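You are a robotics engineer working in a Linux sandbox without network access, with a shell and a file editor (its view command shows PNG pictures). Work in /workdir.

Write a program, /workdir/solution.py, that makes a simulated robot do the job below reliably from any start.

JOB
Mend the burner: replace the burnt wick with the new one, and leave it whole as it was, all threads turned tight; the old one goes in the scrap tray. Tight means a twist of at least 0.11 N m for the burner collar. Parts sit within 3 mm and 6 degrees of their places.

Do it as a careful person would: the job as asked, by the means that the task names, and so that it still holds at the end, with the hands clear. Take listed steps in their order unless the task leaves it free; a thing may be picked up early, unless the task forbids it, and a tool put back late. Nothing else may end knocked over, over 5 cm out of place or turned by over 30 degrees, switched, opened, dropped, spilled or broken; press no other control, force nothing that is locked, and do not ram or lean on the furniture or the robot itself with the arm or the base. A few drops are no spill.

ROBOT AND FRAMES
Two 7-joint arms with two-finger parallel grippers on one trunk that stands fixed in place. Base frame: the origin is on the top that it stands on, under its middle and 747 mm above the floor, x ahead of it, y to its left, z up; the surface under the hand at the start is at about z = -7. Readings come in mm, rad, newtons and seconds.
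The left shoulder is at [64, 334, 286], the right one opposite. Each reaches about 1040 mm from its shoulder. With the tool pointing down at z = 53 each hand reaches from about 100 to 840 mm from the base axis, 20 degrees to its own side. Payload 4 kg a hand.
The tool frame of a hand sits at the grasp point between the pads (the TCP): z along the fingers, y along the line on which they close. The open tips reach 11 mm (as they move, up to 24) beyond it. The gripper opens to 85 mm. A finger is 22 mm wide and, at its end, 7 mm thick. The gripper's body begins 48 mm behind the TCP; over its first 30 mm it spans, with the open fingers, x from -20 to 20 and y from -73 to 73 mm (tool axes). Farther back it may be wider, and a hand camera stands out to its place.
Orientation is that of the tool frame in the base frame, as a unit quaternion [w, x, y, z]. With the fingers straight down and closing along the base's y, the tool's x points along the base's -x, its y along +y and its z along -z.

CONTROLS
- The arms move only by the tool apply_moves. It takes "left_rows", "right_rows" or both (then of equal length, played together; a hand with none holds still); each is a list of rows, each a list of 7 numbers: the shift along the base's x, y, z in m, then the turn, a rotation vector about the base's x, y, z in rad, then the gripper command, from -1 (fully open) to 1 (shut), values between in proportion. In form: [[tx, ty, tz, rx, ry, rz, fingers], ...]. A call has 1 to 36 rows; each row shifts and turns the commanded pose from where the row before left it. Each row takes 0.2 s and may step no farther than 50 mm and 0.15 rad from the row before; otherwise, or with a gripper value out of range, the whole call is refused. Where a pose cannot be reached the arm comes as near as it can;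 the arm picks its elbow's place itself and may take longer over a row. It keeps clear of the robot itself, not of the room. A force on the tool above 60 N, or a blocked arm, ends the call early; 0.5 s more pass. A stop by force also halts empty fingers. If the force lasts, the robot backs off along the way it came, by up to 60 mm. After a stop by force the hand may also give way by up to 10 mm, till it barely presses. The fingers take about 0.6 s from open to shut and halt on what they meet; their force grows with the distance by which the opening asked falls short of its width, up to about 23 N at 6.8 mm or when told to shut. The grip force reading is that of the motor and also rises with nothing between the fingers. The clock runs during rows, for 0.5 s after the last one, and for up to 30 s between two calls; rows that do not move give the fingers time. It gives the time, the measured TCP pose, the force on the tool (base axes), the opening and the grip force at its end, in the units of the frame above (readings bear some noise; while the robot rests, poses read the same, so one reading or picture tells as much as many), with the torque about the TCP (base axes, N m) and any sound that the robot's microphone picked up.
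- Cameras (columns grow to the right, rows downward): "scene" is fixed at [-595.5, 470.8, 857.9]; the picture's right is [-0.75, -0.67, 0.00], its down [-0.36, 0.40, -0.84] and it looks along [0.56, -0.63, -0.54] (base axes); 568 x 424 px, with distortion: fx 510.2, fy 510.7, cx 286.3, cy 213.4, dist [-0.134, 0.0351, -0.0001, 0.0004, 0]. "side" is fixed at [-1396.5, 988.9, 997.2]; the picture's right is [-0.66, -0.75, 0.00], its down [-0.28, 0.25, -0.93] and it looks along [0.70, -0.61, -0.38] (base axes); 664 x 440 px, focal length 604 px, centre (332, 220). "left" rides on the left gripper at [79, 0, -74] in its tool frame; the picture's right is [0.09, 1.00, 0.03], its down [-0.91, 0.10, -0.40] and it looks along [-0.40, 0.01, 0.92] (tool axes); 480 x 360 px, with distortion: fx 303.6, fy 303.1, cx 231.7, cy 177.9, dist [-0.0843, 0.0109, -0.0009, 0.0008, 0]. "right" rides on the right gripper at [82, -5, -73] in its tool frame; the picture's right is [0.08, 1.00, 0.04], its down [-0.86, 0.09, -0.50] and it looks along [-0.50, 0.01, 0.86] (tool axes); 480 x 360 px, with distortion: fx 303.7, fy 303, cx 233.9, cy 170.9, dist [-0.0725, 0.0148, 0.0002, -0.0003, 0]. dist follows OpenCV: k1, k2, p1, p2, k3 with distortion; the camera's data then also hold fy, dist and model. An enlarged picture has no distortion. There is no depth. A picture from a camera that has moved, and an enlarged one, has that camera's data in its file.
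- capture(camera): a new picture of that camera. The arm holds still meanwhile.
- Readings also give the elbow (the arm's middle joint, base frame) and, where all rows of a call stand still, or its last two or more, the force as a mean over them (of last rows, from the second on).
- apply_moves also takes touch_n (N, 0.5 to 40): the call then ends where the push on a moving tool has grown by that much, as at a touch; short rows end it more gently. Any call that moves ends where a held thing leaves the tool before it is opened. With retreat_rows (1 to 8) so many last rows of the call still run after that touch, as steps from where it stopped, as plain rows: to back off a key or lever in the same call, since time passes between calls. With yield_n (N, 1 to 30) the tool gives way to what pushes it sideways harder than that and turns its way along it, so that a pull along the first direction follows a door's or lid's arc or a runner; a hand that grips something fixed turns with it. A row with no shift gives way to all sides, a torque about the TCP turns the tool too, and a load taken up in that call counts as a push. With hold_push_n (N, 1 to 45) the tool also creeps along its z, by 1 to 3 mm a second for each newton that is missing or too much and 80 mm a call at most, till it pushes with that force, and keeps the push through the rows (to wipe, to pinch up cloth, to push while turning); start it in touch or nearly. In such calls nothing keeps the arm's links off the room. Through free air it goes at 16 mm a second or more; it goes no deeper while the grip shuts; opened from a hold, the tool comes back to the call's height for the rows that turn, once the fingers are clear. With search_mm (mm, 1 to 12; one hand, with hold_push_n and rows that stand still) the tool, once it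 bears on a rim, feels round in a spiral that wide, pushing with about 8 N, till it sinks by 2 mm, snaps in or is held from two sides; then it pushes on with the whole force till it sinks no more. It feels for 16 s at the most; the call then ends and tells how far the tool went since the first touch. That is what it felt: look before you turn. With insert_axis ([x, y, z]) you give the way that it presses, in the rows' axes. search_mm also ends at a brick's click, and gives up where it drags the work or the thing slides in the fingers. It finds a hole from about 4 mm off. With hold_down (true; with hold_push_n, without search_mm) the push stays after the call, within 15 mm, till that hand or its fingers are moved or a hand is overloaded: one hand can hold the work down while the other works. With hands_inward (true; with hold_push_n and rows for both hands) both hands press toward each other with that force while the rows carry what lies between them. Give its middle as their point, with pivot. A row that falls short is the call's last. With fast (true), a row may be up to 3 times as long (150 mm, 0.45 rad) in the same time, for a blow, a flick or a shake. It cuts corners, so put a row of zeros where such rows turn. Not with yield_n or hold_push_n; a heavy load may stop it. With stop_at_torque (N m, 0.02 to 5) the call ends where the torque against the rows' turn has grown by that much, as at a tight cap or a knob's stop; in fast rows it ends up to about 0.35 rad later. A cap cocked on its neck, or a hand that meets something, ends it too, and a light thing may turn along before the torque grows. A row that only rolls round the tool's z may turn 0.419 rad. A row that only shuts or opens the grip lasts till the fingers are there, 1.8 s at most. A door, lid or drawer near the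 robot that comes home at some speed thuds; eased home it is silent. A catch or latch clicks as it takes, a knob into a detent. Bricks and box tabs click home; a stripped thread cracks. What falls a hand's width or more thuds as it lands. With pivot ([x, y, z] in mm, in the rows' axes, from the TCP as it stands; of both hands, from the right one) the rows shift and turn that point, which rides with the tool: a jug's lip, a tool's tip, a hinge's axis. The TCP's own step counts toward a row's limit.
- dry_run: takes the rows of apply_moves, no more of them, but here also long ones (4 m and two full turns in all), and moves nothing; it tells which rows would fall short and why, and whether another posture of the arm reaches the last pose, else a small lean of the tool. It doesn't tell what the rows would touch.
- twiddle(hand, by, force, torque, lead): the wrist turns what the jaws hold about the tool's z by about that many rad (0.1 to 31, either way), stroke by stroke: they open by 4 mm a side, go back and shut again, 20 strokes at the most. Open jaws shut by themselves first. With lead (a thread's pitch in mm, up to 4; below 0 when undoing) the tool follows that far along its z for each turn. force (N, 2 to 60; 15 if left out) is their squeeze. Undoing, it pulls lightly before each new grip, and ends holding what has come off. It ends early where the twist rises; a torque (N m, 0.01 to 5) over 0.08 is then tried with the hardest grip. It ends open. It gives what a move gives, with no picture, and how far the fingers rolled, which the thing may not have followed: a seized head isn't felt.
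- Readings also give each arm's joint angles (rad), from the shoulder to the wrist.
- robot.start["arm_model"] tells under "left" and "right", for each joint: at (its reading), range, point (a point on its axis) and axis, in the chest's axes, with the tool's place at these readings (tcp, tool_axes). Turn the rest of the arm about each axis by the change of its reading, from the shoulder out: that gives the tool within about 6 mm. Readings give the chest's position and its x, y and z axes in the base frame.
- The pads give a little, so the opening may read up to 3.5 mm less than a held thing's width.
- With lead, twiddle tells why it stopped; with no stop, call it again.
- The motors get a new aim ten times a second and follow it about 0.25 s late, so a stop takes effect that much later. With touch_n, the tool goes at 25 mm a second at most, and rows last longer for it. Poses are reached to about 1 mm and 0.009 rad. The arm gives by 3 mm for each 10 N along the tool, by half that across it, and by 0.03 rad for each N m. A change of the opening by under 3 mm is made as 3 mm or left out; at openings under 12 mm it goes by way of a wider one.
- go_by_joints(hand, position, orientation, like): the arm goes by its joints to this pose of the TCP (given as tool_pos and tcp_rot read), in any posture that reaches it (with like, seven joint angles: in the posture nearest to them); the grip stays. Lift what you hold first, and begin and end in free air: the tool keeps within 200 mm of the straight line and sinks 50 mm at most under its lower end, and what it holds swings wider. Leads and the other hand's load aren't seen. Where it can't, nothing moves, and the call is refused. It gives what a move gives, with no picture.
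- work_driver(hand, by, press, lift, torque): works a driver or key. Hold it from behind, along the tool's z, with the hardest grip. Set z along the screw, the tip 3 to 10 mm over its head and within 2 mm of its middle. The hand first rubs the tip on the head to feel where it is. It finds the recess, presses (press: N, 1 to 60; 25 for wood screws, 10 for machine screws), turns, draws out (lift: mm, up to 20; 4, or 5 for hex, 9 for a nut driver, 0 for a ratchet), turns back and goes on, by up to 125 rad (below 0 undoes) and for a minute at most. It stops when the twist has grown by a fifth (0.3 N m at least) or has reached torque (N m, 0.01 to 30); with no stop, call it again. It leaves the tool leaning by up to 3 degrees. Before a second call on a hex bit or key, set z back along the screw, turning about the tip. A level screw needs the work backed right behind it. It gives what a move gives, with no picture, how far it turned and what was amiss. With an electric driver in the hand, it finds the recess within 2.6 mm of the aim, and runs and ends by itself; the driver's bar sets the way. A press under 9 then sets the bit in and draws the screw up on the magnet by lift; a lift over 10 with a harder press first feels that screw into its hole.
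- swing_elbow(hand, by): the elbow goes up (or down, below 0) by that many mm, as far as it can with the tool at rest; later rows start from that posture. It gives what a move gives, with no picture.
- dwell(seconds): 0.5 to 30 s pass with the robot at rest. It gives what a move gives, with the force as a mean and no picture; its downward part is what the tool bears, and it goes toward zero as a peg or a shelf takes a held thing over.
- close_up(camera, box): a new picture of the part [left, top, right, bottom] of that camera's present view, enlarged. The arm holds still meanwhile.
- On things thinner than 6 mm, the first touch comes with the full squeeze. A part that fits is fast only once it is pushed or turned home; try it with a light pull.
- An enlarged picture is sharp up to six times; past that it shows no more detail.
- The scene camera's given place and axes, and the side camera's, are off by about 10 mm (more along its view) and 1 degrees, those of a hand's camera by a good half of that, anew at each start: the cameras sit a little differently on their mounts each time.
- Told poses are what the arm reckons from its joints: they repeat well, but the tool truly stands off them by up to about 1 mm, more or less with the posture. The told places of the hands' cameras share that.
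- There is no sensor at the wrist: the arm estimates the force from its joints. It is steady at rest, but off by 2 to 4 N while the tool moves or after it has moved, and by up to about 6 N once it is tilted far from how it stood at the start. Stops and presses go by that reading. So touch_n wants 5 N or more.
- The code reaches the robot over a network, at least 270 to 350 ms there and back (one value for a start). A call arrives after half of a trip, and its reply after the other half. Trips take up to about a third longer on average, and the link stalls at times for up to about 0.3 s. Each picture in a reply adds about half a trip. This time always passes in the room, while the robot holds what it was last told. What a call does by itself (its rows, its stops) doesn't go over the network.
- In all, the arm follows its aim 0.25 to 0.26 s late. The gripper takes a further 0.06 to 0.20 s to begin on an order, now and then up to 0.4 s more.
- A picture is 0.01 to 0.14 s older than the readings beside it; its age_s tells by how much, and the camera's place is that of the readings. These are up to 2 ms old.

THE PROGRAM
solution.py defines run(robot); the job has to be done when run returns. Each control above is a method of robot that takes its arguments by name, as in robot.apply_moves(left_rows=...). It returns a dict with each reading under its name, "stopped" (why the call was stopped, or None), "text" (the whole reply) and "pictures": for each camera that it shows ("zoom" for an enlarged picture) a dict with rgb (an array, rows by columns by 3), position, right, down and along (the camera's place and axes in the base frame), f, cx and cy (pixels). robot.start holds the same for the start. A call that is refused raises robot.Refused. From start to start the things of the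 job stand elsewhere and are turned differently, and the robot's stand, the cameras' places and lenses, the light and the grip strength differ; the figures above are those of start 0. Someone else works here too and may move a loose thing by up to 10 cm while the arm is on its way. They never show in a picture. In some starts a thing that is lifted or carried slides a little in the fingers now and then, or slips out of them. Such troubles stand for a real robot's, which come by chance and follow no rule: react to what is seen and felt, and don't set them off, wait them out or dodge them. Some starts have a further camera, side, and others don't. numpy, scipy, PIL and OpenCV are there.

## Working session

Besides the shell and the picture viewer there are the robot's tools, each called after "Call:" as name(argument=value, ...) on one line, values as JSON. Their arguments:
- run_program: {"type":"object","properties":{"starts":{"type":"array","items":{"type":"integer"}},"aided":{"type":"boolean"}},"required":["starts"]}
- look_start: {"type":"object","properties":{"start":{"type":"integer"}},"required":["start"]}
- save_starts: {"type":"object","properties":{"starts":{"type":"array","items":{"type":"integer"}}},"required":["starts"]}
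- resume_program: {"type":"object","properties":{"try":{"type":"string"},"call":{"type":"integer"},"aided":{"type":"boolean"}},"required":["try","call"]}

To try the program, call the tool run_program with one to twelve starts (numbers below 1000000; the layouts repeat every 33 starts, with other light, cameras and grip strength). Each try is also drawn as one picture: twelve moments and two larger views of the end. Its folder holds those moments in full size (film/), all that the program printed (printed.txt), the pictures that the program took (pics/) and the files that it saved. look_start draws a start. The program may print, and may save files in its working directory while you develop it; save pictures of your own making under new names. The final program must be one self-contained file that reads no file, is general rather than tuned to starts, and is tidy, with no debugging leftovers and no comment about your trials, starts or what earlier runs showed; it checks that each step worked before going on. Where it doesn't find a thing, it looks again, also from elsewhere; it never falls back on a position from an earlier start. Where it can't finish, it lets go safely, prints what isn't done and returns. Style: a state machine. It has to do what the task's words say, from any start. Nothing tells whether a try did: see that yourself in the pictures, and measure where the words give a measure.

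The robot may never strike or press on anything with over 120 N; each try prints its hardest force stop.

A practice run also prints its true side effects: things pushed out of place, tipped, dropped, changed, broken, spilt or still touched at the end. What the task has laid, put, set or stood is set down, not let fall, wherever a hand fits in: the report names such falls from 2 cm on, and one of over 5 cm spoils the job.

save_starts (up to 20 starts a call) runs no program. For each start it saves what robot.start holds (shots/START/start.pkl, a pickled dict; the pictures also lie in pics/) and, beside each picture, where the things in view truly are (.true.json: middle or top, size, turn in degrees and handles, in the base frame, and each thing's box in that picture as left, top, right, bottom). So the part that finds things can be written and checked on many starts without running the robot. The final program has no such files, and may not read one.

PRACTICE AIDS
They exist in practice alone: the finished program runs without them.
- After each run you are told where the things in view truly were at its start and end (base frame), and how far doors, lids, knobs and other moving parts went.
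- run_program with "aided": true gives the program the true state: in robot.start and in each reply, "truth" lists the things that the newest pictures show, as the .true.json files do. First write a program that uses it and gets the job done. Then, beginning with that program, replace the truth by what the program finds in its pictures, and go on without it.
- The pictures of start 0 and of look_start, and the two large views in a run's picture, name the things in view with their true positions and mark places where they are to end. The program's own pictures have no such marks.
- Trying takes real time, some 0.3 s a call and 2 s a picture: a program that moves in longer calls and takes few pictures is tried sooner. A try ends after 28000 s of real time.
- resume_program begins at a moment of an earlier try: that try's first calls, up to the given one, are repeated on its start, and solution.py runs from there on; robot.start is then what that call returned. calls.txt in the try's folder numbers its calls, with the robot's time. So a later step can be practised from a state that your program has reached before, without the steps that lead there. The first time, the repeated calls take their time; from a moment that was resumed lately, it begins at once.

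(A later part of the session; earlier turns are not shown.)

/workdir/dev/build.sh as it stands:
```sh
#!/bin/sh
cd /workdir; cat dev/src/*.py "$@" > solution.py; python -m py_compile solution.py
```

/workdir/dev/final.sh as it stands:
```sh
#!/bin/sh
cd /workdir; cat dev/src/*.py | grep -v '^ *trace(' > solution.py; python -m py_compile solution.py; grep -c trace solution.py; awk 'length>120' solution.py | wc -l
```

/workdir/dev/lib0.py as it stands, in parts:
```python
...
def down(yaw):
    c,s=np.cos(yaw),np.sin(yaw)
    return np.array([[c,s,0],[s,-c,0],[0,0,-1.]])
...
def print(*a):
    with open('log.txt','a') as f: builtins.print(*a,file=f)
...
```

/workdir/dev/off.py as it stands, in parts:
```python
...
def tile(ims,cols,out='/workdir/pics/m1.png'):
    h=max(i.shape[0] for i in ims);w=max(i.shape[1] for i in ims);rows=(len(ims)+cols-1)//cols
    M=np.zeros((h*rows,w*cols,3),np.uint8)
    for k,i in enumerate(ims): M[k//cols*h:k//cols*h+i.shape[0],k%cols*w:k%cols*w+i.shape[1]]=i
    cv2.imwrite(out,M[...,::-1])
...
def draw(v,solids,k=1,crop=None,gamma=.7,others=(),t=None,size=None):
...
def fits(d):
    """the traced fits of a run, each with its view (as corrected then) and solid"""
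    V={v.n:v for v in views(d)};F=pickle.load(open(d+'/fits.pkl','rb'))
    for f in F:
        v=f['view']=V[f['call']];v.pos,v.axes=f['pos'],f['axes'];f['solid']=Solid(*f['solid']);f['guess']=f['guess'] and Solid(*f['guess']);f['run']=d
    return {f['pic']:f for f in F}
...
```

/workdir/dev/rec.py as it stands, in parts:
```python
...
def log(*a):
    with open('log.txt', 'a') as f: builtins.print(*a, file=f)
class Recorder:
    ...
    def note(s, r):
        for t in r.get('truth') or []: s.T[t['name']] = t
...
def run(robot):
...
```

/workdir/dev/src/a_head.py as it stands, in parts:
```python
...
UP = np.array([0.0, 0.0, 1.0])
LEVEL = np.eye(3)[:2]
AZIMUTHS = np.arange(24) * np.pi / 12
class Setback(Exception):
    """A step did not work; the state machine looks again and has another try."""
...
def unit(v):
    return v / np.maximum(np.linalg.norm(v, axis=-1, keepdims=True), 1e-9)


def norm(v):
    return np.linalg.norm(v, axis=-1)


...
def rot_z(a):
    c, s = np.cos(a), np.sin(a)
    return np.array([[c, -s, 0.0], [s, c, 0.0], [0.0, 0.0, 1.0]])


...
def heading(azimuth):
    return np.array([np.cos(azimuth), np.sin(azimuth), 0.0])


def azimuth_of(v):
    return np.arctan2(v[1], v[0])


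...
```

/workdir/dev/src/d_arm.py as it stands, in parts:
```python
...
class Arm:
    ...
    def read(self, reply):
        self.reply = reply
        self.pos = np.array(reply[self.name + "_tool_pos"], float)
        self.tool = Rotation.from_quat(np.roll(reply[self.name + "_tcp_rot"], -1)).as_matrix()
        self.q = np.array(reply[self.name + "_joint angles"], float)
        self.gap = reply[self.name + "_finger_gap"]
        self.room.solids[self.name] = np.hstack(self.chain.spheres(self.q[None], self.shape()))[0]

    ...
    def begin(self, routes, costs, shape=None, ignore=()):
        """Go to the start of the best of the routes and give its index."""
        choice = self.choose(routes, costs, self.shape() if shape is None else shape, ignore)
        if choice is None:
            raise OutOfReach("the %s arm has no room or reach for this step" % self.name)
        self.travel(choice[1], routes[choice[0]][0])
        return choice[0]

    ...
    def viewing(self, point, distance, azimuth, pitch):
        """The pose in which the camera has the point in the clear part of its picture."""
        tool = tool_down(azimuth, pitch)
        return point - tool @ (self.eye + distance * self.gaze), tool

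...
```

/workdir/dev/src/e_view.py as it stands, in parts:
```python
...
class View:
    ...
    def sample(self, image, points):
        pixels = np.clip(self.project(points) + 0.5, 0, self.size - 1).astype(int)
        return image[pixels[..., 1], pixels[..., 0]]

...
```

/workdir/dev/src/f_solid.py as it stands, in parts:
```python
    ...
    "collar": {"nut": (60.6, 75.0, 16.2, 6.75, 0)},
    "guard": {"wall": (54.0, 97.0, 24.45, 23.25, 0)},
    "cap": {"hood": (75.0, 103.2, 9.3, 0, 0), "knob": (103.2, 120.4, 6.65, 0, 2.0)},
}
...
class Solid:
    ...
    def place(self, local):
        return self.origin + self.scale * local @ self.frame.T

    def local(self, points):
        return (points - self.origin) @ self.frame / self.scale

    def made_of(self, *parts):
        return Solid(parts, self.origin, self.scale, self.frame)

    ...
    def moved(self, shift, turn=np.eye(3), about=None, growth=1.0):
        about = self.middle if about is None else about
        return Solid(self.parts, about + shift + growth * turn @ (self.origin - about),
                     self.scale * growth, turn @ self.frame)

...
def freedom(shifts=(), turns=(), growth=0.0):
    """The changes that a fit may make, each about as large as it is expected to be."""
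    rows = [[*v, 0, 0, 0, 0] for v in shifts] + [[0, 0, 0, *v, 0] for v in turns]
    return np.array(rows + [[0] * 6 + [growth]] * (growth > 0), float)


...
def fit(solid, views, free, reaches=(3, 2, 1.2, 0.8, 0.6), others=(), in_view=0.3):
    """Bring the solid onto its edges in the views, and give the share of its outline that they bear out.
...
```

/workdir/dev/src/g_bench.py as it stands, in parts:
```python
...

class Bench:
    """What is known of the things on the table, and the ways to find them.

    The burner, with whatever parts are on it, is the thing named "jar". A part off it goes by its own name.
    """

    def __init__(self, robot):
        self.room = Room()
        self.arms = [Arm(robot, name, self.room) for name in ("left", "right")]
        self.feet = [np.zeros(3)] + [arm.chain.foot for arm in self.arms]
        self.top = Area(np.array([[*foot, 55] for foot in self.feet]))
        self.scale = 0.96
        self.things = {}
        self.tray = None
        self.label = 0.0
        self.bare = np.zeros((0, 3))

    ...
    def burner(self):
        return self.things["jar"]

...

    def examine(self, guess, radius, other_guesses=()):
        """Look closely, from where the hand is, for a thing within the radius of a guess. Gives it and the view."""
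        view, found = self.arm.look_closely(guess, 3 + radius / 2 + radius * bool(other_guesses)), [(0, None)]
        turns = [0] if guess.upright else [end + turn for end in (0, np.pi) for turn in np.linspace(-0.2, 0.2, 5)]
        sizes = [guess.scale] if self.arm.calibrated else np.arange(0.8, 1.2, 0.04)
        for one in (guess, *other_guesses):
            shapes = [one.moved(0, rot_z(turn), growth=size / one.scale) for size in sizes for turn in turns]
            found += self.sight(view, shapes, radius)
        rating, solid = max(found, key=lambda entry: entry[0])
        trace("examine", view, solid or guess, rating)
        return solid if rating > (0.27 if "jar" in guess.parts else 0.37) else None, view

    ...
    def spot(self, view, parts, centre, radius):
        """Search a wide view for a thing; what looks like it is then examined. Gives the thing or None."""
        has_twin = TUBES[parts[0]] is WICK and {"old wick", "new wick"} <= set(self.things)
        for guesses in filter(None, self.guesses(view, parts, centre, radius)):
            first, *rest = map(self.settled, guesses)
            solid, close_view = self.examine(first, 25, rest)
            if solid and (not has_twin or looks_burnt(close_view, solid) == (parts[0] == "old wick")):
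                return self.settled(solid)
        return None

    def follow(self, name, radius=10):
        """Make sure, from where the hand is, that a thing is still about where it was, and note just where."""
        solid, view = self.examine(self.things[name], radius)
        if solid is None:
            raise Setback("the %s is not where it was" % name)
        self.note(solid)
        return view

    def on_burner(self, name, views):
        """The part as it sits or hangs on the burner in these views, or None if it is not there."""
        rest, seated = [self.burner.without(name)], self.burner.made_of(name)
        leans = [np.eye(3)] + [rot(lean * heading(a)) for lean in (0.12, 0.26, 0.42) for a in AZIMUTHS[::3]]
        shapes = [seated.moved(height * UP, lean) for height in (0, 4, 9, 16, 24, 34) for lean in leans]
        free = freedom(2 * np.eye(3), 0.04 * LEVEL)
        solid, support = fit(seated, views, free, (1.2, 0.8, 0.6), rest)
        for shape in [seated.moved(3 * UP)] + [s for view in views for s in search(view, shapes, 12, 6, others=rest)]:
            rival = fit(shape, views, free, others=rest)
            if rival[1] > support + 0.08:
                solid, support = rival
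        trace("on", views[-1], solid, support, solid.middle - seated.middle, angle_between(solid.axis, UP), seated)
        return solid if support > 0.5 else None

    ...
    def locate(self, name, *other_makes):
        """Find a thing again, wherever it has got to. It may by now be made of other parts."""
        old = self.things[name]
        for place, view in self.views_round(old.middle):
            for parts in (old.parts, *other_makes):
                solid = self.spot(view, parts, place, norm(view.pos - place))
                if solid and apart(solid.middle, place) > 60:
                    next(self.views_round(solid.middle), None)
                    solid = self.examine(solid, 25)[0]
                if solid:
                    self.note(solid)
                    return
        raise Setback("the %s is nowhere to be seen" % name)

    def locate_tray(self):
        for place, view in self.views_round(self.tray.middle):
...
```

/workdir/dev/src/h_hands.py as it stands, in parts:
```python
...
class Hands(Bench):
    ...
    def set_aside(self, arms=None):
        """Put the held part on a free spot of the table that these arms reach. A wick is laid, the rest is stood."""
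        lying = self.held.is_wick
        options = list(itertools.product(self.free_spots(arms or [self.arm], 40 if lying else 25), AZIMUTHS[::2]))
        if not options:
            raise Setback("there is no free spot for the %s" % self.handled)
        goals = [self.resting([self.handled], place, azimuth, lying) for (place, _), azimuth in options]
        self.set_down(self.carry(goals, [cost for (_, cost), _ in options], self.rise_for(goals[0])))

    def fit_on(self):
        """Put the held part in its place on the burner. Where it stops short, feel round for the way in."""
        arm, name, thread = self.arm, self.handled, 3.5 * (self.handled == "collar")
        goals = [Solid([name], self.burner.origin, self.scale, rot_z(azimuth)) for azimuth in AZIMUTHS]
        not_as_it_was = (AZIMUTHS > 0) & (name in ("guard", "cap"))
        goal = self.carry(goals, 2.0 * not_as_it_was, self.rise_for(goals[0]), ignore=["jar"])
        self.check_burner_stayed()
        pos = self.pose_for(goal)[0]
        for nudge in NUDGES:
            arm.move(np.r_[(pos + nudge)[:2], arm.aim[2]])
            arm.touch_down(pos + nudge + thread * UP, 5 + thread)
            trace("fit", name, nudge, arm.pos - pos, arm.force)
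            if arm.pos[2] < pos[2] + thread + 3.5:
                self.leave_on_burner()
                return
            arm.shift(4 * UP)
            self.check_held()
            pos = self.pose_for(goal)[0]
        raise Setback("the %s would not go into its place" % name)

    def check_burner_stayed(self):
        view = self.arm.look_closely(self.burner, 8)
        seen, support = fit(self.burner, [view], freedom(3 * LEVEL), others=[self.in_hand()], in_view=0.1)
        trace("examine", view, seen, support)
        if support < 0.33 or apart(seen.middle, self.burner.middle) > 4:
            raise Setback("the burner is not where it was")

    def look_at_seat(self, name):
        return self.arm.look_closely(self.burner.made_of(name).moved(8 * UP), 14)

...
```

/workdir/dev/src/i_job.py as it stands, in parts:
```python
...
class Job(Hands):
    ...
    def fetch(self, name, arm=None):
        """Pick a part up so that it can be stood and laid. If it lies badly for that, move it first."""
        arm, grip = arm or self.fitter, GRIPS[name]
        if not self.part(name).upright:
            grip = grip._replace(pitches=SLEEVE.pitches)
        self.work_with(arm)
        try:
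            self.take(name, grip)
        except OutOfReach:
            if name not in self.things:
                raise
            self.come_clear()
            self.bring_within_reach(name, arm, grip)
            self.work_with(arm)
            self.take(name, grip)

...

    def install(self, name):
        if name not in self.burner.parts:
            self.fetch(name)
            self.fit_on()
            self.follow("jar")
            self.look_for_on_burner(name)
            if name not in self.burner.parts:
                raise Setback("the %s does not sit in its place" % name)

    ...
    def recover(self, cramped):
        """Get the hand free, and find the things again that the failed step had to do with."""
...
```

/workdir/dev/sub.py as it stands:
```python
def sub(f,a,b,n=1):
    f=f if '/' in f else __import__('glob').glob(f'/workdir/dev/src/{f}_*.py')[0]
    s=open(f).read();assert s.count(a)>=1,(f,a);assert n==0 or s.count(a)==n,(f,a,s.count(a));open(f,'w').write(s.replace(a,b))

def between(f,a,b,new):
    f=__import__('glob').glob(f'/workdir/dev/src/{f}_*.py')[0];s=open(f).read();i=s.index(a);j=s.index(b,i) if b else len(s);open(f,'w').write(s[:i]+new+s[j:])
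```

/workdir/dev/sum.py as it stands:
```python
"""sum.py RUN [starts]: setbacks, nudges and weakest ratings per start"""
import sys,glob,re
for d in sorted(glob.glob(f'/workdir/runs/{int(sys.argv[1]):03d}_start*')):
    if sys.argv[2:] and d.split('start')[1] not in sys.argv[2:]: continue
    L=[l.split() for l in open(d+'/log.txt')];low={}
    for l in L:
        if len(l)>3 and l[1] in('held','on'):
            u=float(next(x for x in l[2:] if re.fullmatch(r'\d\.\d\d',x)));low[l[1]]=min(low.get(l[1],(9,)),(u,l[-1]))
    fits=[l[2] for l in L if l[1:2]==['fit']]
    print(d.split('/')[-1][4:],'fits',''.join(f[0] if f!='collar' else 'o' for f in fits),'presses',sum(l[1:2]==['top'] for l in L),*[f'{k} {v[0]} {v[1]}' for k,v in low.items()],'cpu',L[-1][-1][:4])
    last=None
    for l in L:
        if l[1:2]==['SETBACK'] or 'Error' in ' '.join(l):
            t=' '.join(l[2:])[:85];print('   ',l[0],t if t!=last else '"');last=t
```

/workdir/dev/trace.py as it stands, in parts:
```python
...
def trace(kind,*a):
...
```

```bash
cd /workdir; cd dev; cat > /tmp/e5.py <<'E'
from sub import *
sub('f','''    "guard": {"wall": (54.0, 97.0, 24.45, 23.25, 0)},
''','''    "collar from below": {"nut": (60.6, 75.0, 16.2, 12.3, 0)},
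    "guard": {"wall": (54.0, 97.0, 24.45, 23.25, 0)},
''')
sub('g','''class Bench:
''','''def looks_reversed(view, solid):
    """Whether the guard or the collar is the other way round: its air holes, or its wide bore, are at its foot."""
    if "collar" in solid.parts:
        narrow, wide = (fit(solid.made_of(part), [view], freedom(LEVEL), (1, 0.7))[1]
                        for part in ("collar", "collar from below"))
        return (wide > narrow) == ((view.pos - solid.middle) @ solid.axis > 0)
    ring = np.array([heading(azimuth_of(solid.local(view.pos)) + angle) for angle in np.linspace(-0.9, 0.9, 50)])
    wall = solid.place(24.45 * ring + np.arange(59.5, 92)[:, None, None] * UP)
    colour = np.log(view.sample(view.rgb, wall) + 5.0)
    odd = norm(colour - np.median(colour, axis=0)).mean(1)
    return odd[16:].sum() > odd[:17].sum()


class Bench:
''')
E
PYTHONPATH=. python /tmp/e5.py; cat > o_flip.py <<'E'
exec(open('/workdir/dev/off.py').read())
ims=[]
for d in ['/workdir/runs/'+x for x in sys.argv[1:]]:
    for k,f in fits(d).items():
        s,v=f['solid'],f['view']
        if f['kind']!='examine' or s.parts[0] not in('guard','collar') or f['u']<.45 or norm(s.middle-f['truth']['centre'])>5: continue
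        c=unit(v.pos-s.middle)@s.axis;t='%s d%d %s tilt %s cos %.2f far %.0f'%(d[-11:],k,s.parts[0],f['truth']['tilt'],c,norm(v.pos-s.middle))
        if not .3<abs(c)<.96 and f['truth']['tilt']<170: continue
        if s.parts[0]=='collar':
            print(t,np.round([fit(s.made_of(p),[v],freedom(LEVEL),(1,.7))[1] for p in('collar','collar from below')],2),looks_reversed(v,s))
            if f['truth']['tilt']>20: ims.append(draw(v,[s.made_of('collar from below')],crop=28,size=200,t='%d'%k))
        else:
            ring=np.array([heading(azimuth_of(s.local(v.pos))+a) for a in np.linspace(-.9,.9,50)]);w=s.place(24.45*ring+np.arange(59.5,92)[:,None,None]*UP)
            col=np.log(v.sample(v.rgb,w)+5.);odd=norm(col-np.median(col,axis=0)).mean(1)
            print(t,''.join('%x'%min(15,int(o*40)) for o in odd),looks_reversed(v,s))
if ims: tile(ims[::max(1,len(ims)//10)][:12],6)
E
python o_flip.py 042_start102 038_start64 036_start11 036_start28 036_start2 038_start44 038_start78 | cut -c5-
```

```text
tart102 d34 guard tilt 0 cos 0.90 far 173 3333368adff4111111111111112222222 False
tart102 d56 collar tilt 0 cos 0.89 far 169 [0.91 0.61] False
tart102 d67 collar tilt 0 cos 0.89 far 170 [0.91 0.63] False
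tart102 d86 guard tilt 0 cos 0.89 far 170 333437897ec4211111111122222222223 False
tart102 d99 guard tilt 90 cos 0.62 far 168 5444433333322221112228bdddc955556 True
tart102 d102 guard tilt 90 cos 0.61 far 172 33322221111111111121179b997423333 True
tart102 d103 guard tilt 90 cos 0.39 far 164 4443333222211111111229fffffc45555 True
start64 d52 guard tilt 0 cos 0.88 far 176 cddeeeefffd8765544445455566678789 False
start64 d77 collar tilt 0 cos 0.86 far 173 [0.9 0.6] False
start64 d88 collar tilt 0 cos 0.87 far 173 [0.87 0.6 ] False
start64 d117 guard tilt 0 cos 0.87 far 173 33346cdfdfe7322222222232222323343 False
start64 d131 guard tilt 90 cos 0.35 far 167 555544432222221222223cffffff56666 True
start11 d105 guard tilt 0 cos 0.90 far 187 21212468bff4111101111111111111212 False
start11 d162 collar tilt 180 cos 0.99 far 192 [0.76 0.66] False
start11 d163 collar tilt 180 cos 0.90 far 184 [0.77 0.77] False
start11 d188 collar tilt 180 cos 0.90 far 189 [0.78 0.75] False
start11 d189 collar tilt 180 cos 0.90 far 184 [0.8  0.75] False
start11 d214 collar tilt 180 cos 0.90 far 189 [0.77 0.75] False
start11 d215 collar tilt 180 cos 0.90 far 184 [0.82 0.75] False
start11 d234 collar tilt 180 cos 0.90 far 185 [0.79 0.75] False
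start11 d259 collar tilt 180 cos 0.91 far 188 [0.81 0.76] False
start11 d260 collar tilt 180 cos 0.90 far 185 [0.81 0.75] False
start11 d286 collar tilt 180 cos 0.90 far 186 [0.81 0.77] False
start11 d287 collar tilt 180 cos 0.90 far 184 [0.8  0.77] False
start11 d312 collar tilt 180 cos 0.90 far 188 [0.8  0.75] False
start11 d313 collar tilt 180 cos 0.90 far 184 [0.76 0.76] False
start11 d337 collar tilt 180 cos 0.90 far 188 [0.82 0.76] False
start28 d25 guard tilt 0 cos 0.89 far 149 333458acdef5432322222233233333333 False
start28 d38 collar tilt 0 cos 0.88 far 145 [0.92 0.61] False
start28 d64 collar tilt 0 cos 0.88 far 144 [0.89 0.59] False
start28 d86 collar tilt 90 cos -0.45 far 383 [0.64 0.62] True
start28 d93 collar tilt 90 cos 0.36 far 145 [0.89 0.67] False
start28 d114 guard tilt 0 cos 0.88 far 145 66699bcdddd9453444434445545566676 False
_start2 d36 guard tilt 0 cos 0.89 far 180 4545689adff5322233223333323333343 False
_start2 d76 collar tilt 90 cos -0.44 far 167 [0.79 0.72] True
_start2 d79 collar tilt 90 cos 0.42 far 171 [0.79 0.73] False
start44 d35 guard tilt 0 cos 0.89 far 170 7778aceecda8554344444455556667668 False
start44 d52 collar tilt 0 cos 0.88 far 166 [0.9  0.59] False
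start44 d63 collar tilt 0 cos 0.88 far 165 [0.89 0.58] False
start44 d107 guard tilt 0 cos 0.88 far 165 45554beffff7332222332233444444444 False
start78 d26 guard tilt 0 cos 0.89 far 180 222338bcfff7211111111111111122222 False
start78 d39 collar tilt 0 cos 0.88 far 176 [0.92 0.6 ] False
start78 d76 collar tilt 0 cos 0.89 far 176 [0.91 0.59] False
start78 d93 guard tilt 0 cos 0.88 far 175 222237ceffc6211111111111111112222 False
```

View /workdir/pics/m1.png

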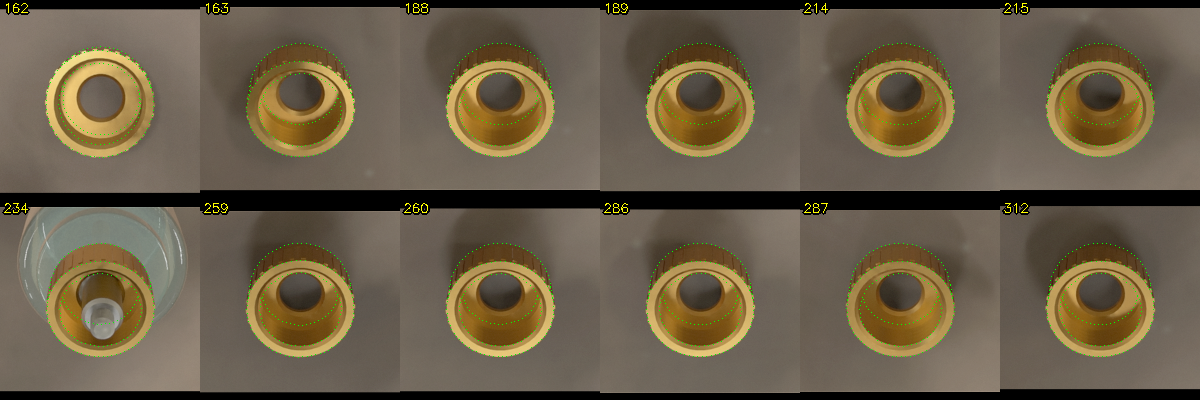

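```bash
cd /workdir/dev; cat > /tmp/e6.py <<'E'
from sub import *
sub('f','''    "collar from below": {"nut": (60.6, 75.0, 16.2, 12.3, 0)},
''','')
between('g','def looks_reversed','class Bench:','''def looks_reversed(view, solid):
    """Whether the guard or the collar is the other way round: its air holes, or its wide bore, are at its foot."""
    def colours(radius, angles, height):
        ring = np.array([heading(azimuth_of(eye) + angle) for angle in angles])
        return np.log(view.sample(view.rgb, solid.place(radius * ring + height * UP)) + 5.0)

    eye = solid.local(view.pos)
    if "guard" in solid.parts:
        wall = colours(24.45, np.linspace(-0.9, 0.9, 50), np.arange(59.5, 92)[:, None, None])
        holes = norm(wall - np.median(wall, axis=0)).mean(1)
        return holes[-12:-5].sum() > holes[5:12].sum()
    from_top = eye[2] > solid.top
    face = colours(np.arange(5.5, 14.6, 0.5)[:, None, None], AZIMUTHS, solid.top if from_top else solid.foot)
    edges = np.median(norm(face[2:] - face[:-2]), axis=1)
    return (edges[10:].max() > edges[:4].max()) == from_top


''')
sub('/workdir/dev/o_flip.py',"print(t,np.round([fit(s.made_of(p),[v],freedom(LEVEL),(1,.7))[1] for p in('collar','collar from below')],2),looks_reversed(v,s))",
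"ring=np.array([heading(a) for a in AZIMUTHS]);F=np.log(v.sample(v.rgb,s.place(np.arange(5.5,14.6,.5)[:,None,None]*ring+UP*(75 if c>0 else 60.6)))+5.);print(t,''.join('%x'%min(15,int(o*15)) for o in np.median(norm(F[2:]-F[:-2]),axis=1)),looks_reversed(v,s))")
sub('/workdir/dev/o_flip.py',"if f['truth']['tilt']>20: ims.append(draw(v,[s.made_of('collar from below')]","if 150>f['truth']['tilt']>20: ims.append(draw(v,[s]")
E
PYTHONPATH=. python /tmp/e6.py; python o_flip.py 042_start102 036_start25 036_start11 036_start28 036_start2 038_start44 038_start78 | grep collar | cut -c5-
```

```text
tart102 d56 collar tilt 0 cos 0.89 far 169 7ff20000000000000 False
tart102 d67 collar tilt 0 cos 0.89 far 170 bff20000000000000 False
start25 d45 collar tilt 172 cos 0.96 far 345 10111124520027eff True
start25 d46 collar tilt 172 cos 1.00 far 331 5fffd000000afdfff True
start11 d162 collar tilt 180 cos 0.99 far 192 a11210000242266ff True
start11 d163 collar tilt 180 cos 0.90 far 184 1111121111128a669 True
start11 d188 collar tilt 180 cos 0.90 far 189 111111112112b96af True
start11 d189 collar tilt 180 cos 0.90 far 184 121111211113a989f True
start11 d214 collar tilt 180 cos 0.90 far 189 221111111112ca48d True
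start11 d215 collar tilt 180 cos 0.90 far 184 2232121112238975d True
start11 d234 collar tilt 180 cos 0.90 far 185 434422222221775cf True
start11 d259 collar tilt 180 cos 0.91 far 188 222211111113bb8cf True
start11 d260 collar tilt 180 cos 0.90 far 185 3221211111119a7bf True
start11 d286 collar tilt 180 cos 0.90 far 186 222222121212cc4bf True
start11 d287 collar tilt 180 cos 0.90 far 184 111121111111bd348 True
start11 d312 collar tilt 180 cos 0.90 far 188 111111111122aa88f True
start11 d313 collar tilt 180 cos 0.90 far 184 1101111111129c457 True
start11 d337 collar tilt 180 cos 0.90 far 188 121111112112aa66d True
start28 d38 collar tilt 0 cos 0.88 far 145 9ff20000000000000 False
start28 d64 collar tilt 0 cos 0.88 far 144 aff20011001010000 False
start28 d86 collar tilt 90 cos -0.45 far 383 22322232223343345 False
start28 d93 collar tilt 90 cos 0.36 far 145 39922111111111011 False
_start2 d76 collar tilt 90 cos -0.44 far 167 3545744533332227d False
_start2 d79 collar tilt 90 cos 0.42 far 171 5676353345544336c True
start44 d52 collar tilt 0 cos 0.88 far 166 cff10000000000000 False
start44 d63 collar tilt 0 cos 0.88 far 165 9ff10000000000000 False
start78 d39 collar tilt 0 cos 0.88 far 176 6ff10000000000000 False
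start78 d76 collar tilt 0 cos 0.89 far 176 aff10000000000000 False
```

View /workdir/pics/m1.png

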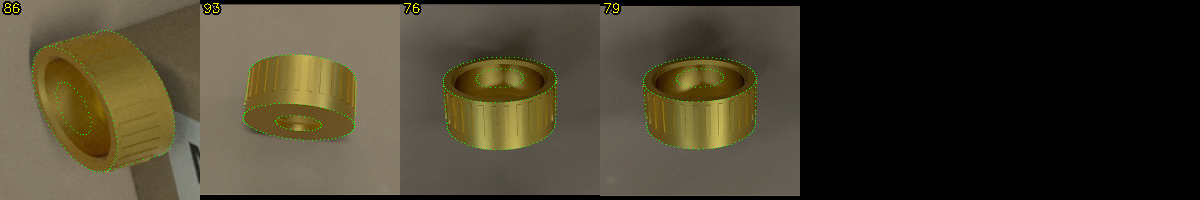

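```bash
cd /workdir/dev; cat > /tmp/e7.py <<'E'
from sub import *
sub('g','''    def examine(self, guess, radius, other_guesses=()):
''','''    def examine(self, guess, radius, other_guesses=(), ends=(0,)):
''')
sub('g','for end in (0, np.pi) for turn','for end in ends for turn')
sub('g','self.examine(first, 25, rest)','self.examine(first, 25, rest, AZIMUTHS[::6 if parts[0] == "guard" else 12])')
sub('g','''        self.tray = None
        self.label''','''        self.upside_down = set()
        self.tray = None
        self.label''')
sub('g','''    def on_burner(self, name, views):
''','''    def tell_ends(self, name):
        """Look at the guard or the collar aslant, to learn which of its ends is the foot."""
        arm, solid = self.arm, self.things[name]
        options = list(itertools.product((180, 240, 310), AZIMUTHS, (0, 0.4, -0.3, -0.6)))
        poses = [arm.viewing(solid.middle, *option) for option in options]
        slants = [abs(abs(tool @ arm.gaze @ solid.axis) - 0.75) for _, tool in poses]
        arm.begin([[pose] for pose in poses], 15 * np.array(slants) + np.array(options)[:, 0] / 100)
        is_reversed = looks_reversed(self.follow(name), self.things[name])
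        trace("ends", name, is_reversed)
        self.upside_down.discard(name)
        if is_reversed and solid.upright:
            self.upside_down.add(name)
        elif is_reversed:
            self.note(self.things[name].moved(0, rot_z(np.pi)))

    def on_burner(self, name, views):
''')
sub('g','''                if solid:
                    self.note(solid)
                    return
''','''                if solid:
                    self.note(solid)
                    if name in ("guard", "collar"):
                        self.tell_ends(name)
                    return
''')
sub('h','''        """Put the held part on a free spot of the table that these arms reach. A wick is laid, the rest is stood."""
        lying = self.held.is_wick
''','''        """Stand the held part on a free spot that these arms reach; lay it if it is a wick or upside down."""
        lying = self.held.is_wick or self.handled in self.upside_down
''')
sub('i','''        if not self.part(name).upright:
            grip = grip._replace''','''        if not self.part(name).upright or name in self.upside_down:
            grip = grip._replace''')
sub('i','''    def install(self, name):
        if name not in self.burner.parts:
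''','''    def install(self, name):
        if name in self.upside_down:
            self.fetch(name)
            self.set_aside()
            self.tell_ends(name)
        if name not in self.burner.parts:
''')
sub('h','''        self.check_burner_stayed()
''','''        goal = goal.moved(self.burner_offset() / 2)
''')
sub('h','''    def check_burner_stayed(self):
''','''    def burner_offset(self):
        """How far from its noted place the burner seems to stand, seen past the held part."""
''')
sub('h','''            raise Setback("the burner is not where it was")

    def look_at_seat''','''            raise Setback("the burner is not where it was")
        return seen.middle - self.burner.middle

    def look_at_seat''')
E
PYTHONPATH=. python /tmp/e7.py; ./final.sh
cat > flip.py <<'E'


# ================= dev only: leave the guard and the collar lying or on their heads, to practise righting them
class FlipJob(Job):
    done=False
    def put_new_wick_in(s):
        nxt=super().put_new_wick_in()
        if not s.done:
            s.done=True;rng=np.random.default_rng(int(1000*s.arm.first_view.f))
            for name in('collar','guard'):
                try:
                    s.upside_down.add(name);s.fetch(name);s.set_aside();s.upside_down.discard(name)
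                    if rng.random()<.6:
                        s.note(s.things[name].moved(0,rot_z(np.pi)));te=s.tell_ends
                        s.tell_ends=lambda n:(te(n),s.note(s.things[n].moved(0,rot_z(np.pi))))
                        try: s.fetch(name);s.set_aside()
                        finally: del s.tell_ends
                except Setback as e: trace('SETBACK','HARNESS',name+' '+str(e)[:80])
                s.upside_down.clear();trace('DROP',name,'flip');s.recover(False)
        return nxt
def _inner_run(robot): FlipJob(robot).run()
E
./build.sh dev/rec.py dev/trace.py dev/flip.py
```

```text
0
0
```

Call:
run_program(starts=[67,72,80,82,86,90], aided=true)

```text
start 67: the program ran to its end; ended at 1347 s after 613 calls; force stops 0; side effects: none; picture: runs/043_start67/film.png
truly, at the start (base frame, mm): burner jar middle [34.0, -145.0, 27.0], turned -67.0 degrees; new wick middle [209.0, -226.0, 0.0], turned -173.0 degrees; wind guard middle [34.0, -145.0, 68.0], turned -67.0 degrees; snuffer cap middle [34.0, -145.0, 91.0], turned -67.0 degrees; scrap tray top [244.0, -29.0, -4.0], turned -95.0 degrees; leaflet middle [463.0, -185.0, 127.0], turned -81.0 degrees; wick stand middle [261.0, -419.0, 13.0], turned -34.0 degrees; rubber pad middle [367.0, 147.0, 7.0], turned -120.0 degrees; mould carton middle [608.0, 162.0, 27.0], turned -113.0 degrees; scrap tray middle [244.0, -29.0, 5.0], turned -95.0 degrees
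truly, at the end (base frame, mm): burner jar middle [34.0, -145.0, 27.0], turned -70.0 degrees; new wick middle [34.0, -144.0, 48.0], turned -95.0 degrees; wind guard middle [34.0, -145.0, 68.0], turned -67.0 degrees; snuffer cap middle [34.0, -145.0, 91.0], turned -62.0 degrees; burner collar middle [34.0, -145.0, 61.0], turned 96.0 degrees; burnt wick middle [246.0, -15.0, 5.0], turned 5.0 degrees; scrap tray top [244.0, -29.0, -4.0], turned -95.0 degrees
The burner is mended and the burnt wick lies in the scrap tray.

start 72: the program ran to its end; ended at 1496 s after 685 calls; force stops 0; side effects: none; picture: runs/043_start72/film.png
truly, at the start (base frame, mm): burner jar middle [440.0, -729.0, 31.0], turned -105.0 degrees; new wick middle [362.0, -554.0, 6.0], turned 98.0 degrees; wind guard middle [440.0, -729.0, 70.0], turned -105.0 degrees; snuffer cap middle [440.0, -729.0, 91.0], turned -105.0 degrees; burner collar middle [440.0, -729.0, 63.0], turned -105.0 degrees; burnt wick middle [440.0, -729.0, 50.0], turned -105.0 degrees; scrap tray top [412.0, -371.0, 2.0], turned -56.0 degrees; thumb nut middle [362.0, -36.0, 21.0], turned -69.0 degrees; rubber pad middle [398.0, -144.0, 12.0], turned -56.0 degrees; wooden block middle [398.0, -144.0, 3.0], turned -56.0 degrees; mould carton middle [586.0, -10.0, 32.0], turned -94.0 degrees; thumb nut middle [346.0, 7.0, 21.0], turned -69.0 degrees; guide pin middle [332.0, 43.0, 20.0], turned -69.0 degrees; pin block middle [340.0, 21.0, 5.0], turned -69.0 degrees; guide pin middle [318.0, 79.0, 20.0], turned -69.0 degrees; cover plate middle [207.0, -78.0, 11.0], turned -74.0 degrees
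truly, at the end (base frame, mm): burner jar middle [439.0, -729.0, 31.0], turned -105.0 degrees; new wick middle [439.0, -729.0, 50.0], turned 51.0 degrees; wind guard middle [439.0, -730.0, 70.0], turned -105.0 degrees; snuffer cap middle [439.0, -730.0, 91.0], turned -105.0 degrees; burner collar middle [439.0, -729.0, 63.0], turned 158.0 degrees; burnt wick middle [404.0, -360.0, 10.0], turned 17.0 degrees; scrap tray top [412.0, -371.0, 2.0], turned -56.0 degrees
The burner is mended and the burnt wick lies in the scrap tray.

start 80: the program ran to its end; ended at 2663 s after 1518 calls; force stops 0; side effects: none; picture: runs/043_start80/film.png
truly, at the start (base frame, mm): burner jar middle [153.0, -207.0, 27.0], turned -64.0 degrees; new wick middle [365.0, -298.0, 3.0], turned 4.0 degrees; wind guard middle [153.0, -207.0, 63.0], turned -64.0 degrees; snuffer cap middle [153.0, -207.0, 83.0], turned -64.0 degrees; burner collar middle [153.0, -207.0, 56.0], turned -64.0 degrees; scrap tray top [272.0, 77.0, -1.0], turned -97.0 degrees; leaflet middle [497.0, 2.0, 130.0], turned -86.0 degrees; wick stand middle [249.0, -296.0, 14.0], turned -85.0 degrees; scrap tray middle [272.0, 77.0, 8.0], turned -97.0 degrees
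truly, at the end (base frame, mm): 
Not done: put collar on, and all that follows (the collar would not go into its place).

start 82: the program ran to its end; ended at 1536 s after 764 calls; force stops 0; side effects: none; picture: runs/043_start82/film.png
truly, at the start (base frame, mm): burner jar middle [110.0, -51.0, 23.0], turned 2.0 degrees; new wick middle [119.0, -153.0, -1.0], turned -36.0 degrees; wind guard middle [110.0, -51.0, 60.0], turned 2.0 degrees; snuffer cap middle [110.0, -51.0, 80.0], turned 2.0 degrees; burner collar middle [110.0, -51.0, 53.0], turned 2.0 degrees; scrap tray top [213.0, 150.0, -5.0], turned -86.0 degrees; leaflet middle [410.0, -110.0, 128.0], turned -97.0 degrees; wick stand middle [192.0, -246.0, 10.0], turned -90.0 degrees; mould carton middle [575.0, 344.0, 28.0], turned -138.0 degrees; rubber pad middle [340.0, 301.0, 7.0], turned -96.0 degrees; wooden block middle [340.0, 301.0, -2.0], turned -96.0 degrees
truly, at the end (base frame, mm): burner jar middle [110.0, -50.0, 23.0], turned 1.0 degrees; new wick middle [110.0, -50.0, 41.0], turned -107.0 degrees; wind guard middle [110.0, -50.0, 60.0], turned 2.0 degrees; snuffer cap middle [110.0, -50.0, 80.0], turned 2.0 degrees; burner collar middle [110.0, -50.0, 53.0], turned -53.0 degrees; burnt wick middle [221.0, 162.0, 3.0], turned 138.0 degrees; scrap tray top [213.0, 150.0, -5.0], turned -86.0 degrees
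The burner is mended and the burnt wick lies in the scrap tray.

start 86: the program ran to its end; ended at 1213 s after 556 calls; force stops 0; side effects: none; picture: runs/043_start86/film.png
truly, at the start (base frame, mm): burner jar middle [281.0, -193.0, 29.0], turned -67.0 degrees; new wick middle [194.0, -63.0, 2.0], turned -76.0 degrees; wind guard middle [281.0, -193.0, 69.0], turned -67.0 degrees; snuffer cap middle [281.0, -193.0, 92.0], turned -67.0 degrees; burnt wick middle [281.0, -193.0, 49.0], turned -67.0 degrees; scrap tray top [276.0, 76.0, -2.0], turned -104.0 degrees; leaflet middle [488.0, -113.0, 121.0], turned -74.0 degrees; wick stand middle [197.0, -374.0, 14.0], turned -98.0 degrees; scrap tray middle [276.0, 76.0, 7.0], turned -104.0 degrees
truly, at the end (base frame, mm): burner jar middle [281.0, -194.0, 29.0], turned -67.0 degrees; new wick middle [281.0, -194.0, 49.0], turned -26.0 degrees; wind guard middle [280.0, -194.0, 69.0], turned -67.0 degrees; snuffer cap middle [280.0, -194.0, 92.0], turned -67.0 degrees; burner collar middle [281.0, -194.0, 62.0], turned -21.0 degrees; burnt wick middle [278.0, 89.0, 7.0], turned -16.0 degrees; scrap tray top [276.0, 76.0, -2.0], turned -104.0 degrees
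The burner is mended and the burnt wick lies in the scrap tray.

start 90: the program ran to its end; ended at 1238 s after 569 calls; force stops 0; side effects: none; picture: runs/043_start90/film.png
truly, at the start (base frame, mm): burner jar middle [202.0, -43.0, 27.0], turned -60.0 degrees; new wick middle [272.0, -155.0, 3.0], turned 1.0 degrees; wind guard middle [202.0, -43.0, 65.0], turned -60.0 degrees; snuffer cap middle [202.0, -43.0, 85.0], turned -60.0 degrees; burner collar middle [202.0, -43.0, 58.0], turned -60.0 degrees; burnt wick middle [202.0, -43.0, 46.0], turned -60.0 degrees; scrap tray top [241.0, 133.0, -2.0], turned -90.0 degrees; leaflet middle [452.0, 15.0, 131.0], turned -84.0 degrees; scrap tray middle [241.0, 133.0, 6.0], turned -90.0 degrees; rubber pad middle [340.0, 362.0, 10.0], turned -85.0 degrees; wooden block middle [340.0, 362.0, 1.0], turned -85.0 degrees; mould carton middle [556.0, 402.0, 31.0], turned -98.0 degrees
truly, at the end (base frame, mm): burner jar middle [203.0, -43.0, 27.0], turned -60.0 degrees; new wick middle [203.0, -43.0, 46.0], turned -52.0 degrees; wind guard middle [203.0, -43.0, 65.0], turned -60.0 degrees; snuffer cap middle [204.0, -43.0, 85.0], turned -60.0 degrees; burner collar middle [203.0, -43.0, 58.0], turned -71.0 degrees; burnt wick middle [242.0, 147.0, 7.0], turned 4.0 degrees; scrap tray top [241.0, 133.0, -2.0], turned -90.0 degrees
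The burner is mended and the burnt wick lies in the scrap tray.
```

```bash
cd /workdir; python dev/sum.py 43; for s in 67 72 80 82 86 90; do echo $s $(grep -E "ends|DROP| on (guard|collar)" runs/043_start$s/log.txt | awk '{if($2=="on")print $3,$(NF-1)";"; else print $2,$3,$4";"}'); done
```

```text
start67 fits nogc presses 3 held 0.58 d43 on 0.74 d107 cpu 177.
    #306 HARNESS collar the left arm has no room or reach for this step
    #343 HARNESS guard the left arm has no room or reach for this step
start72 fits nogc presses 5 held 0.64 d68 on 0.81 d72 cpu 215.
    #371 HARNESS collar the right arm has no room or reach for this step
    #432 HARNESS guard the right arm has no room or reach for this step
start80 fits noooooooooooooooooooooooooooooooooooooooooooooooooooooooooooooooooooooooooooooooooooooooooooooooooooooooooooooooooooooo presses 0 held 0.56 d48 on 0.73 d56 cpu 239.
    #510 HARNESS guard the left arm has no room or reach for this step
    #580 put_collar_on the collar does not sit in its place
    #732 put_collar_on the collar would not go into its place
    #885 "
    #1038 "
    #1194 "
    #1350 "
    #1504 "
start82 fits nogc presses 1 held 0.58 d54 on 0.79 d105 cpu 164.
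    #428 HARNESS collar the fingers did not get the collar
    #482 HARNESS guard the left arm has no room or reach for this step
start86 fits nogc presses 1 held 0.59 d47 on 0.71 d51 cpu 204.
    #296 HARNESS collar the left arm has no room or reach for this step
    #340 HARNESS guard the left arm has no room or reach for this step
start90 fits nogc presses 1 held 0.7 d43 on 0.71 d47 cpu 171.
    #307 HARNESS collar the left arm has no room or reach for this step
    #365 HARNESS guard the left arm has no room or reach for this step
67 DROP collar flip; DROP guard flip; collar 0/0; collar 0/0; guard 0/0; guard 0/0;
72 DROP collar flip; DROP guard flip; collar 0/0; collar 0/1; guard 0/0; guard 0/0;
80 ends collar True; DROP collar flip; ends collar True; DROP guard flip; collar 180/24; collar 180/0;
82 DROP collar flip; ends collar False; DROP guard flip; collar 0/0; collar 0/0; guard 0/0; guard 0/0;
86 DROP collar flip; DROP guard flip; collar 0/0; collar 0/0; guard 0/0; guard 0/0;
90 DROP collar flip; DROP guard flip; collar 0/0; collar 0/0; guard 0/0; guard 0/0;
```

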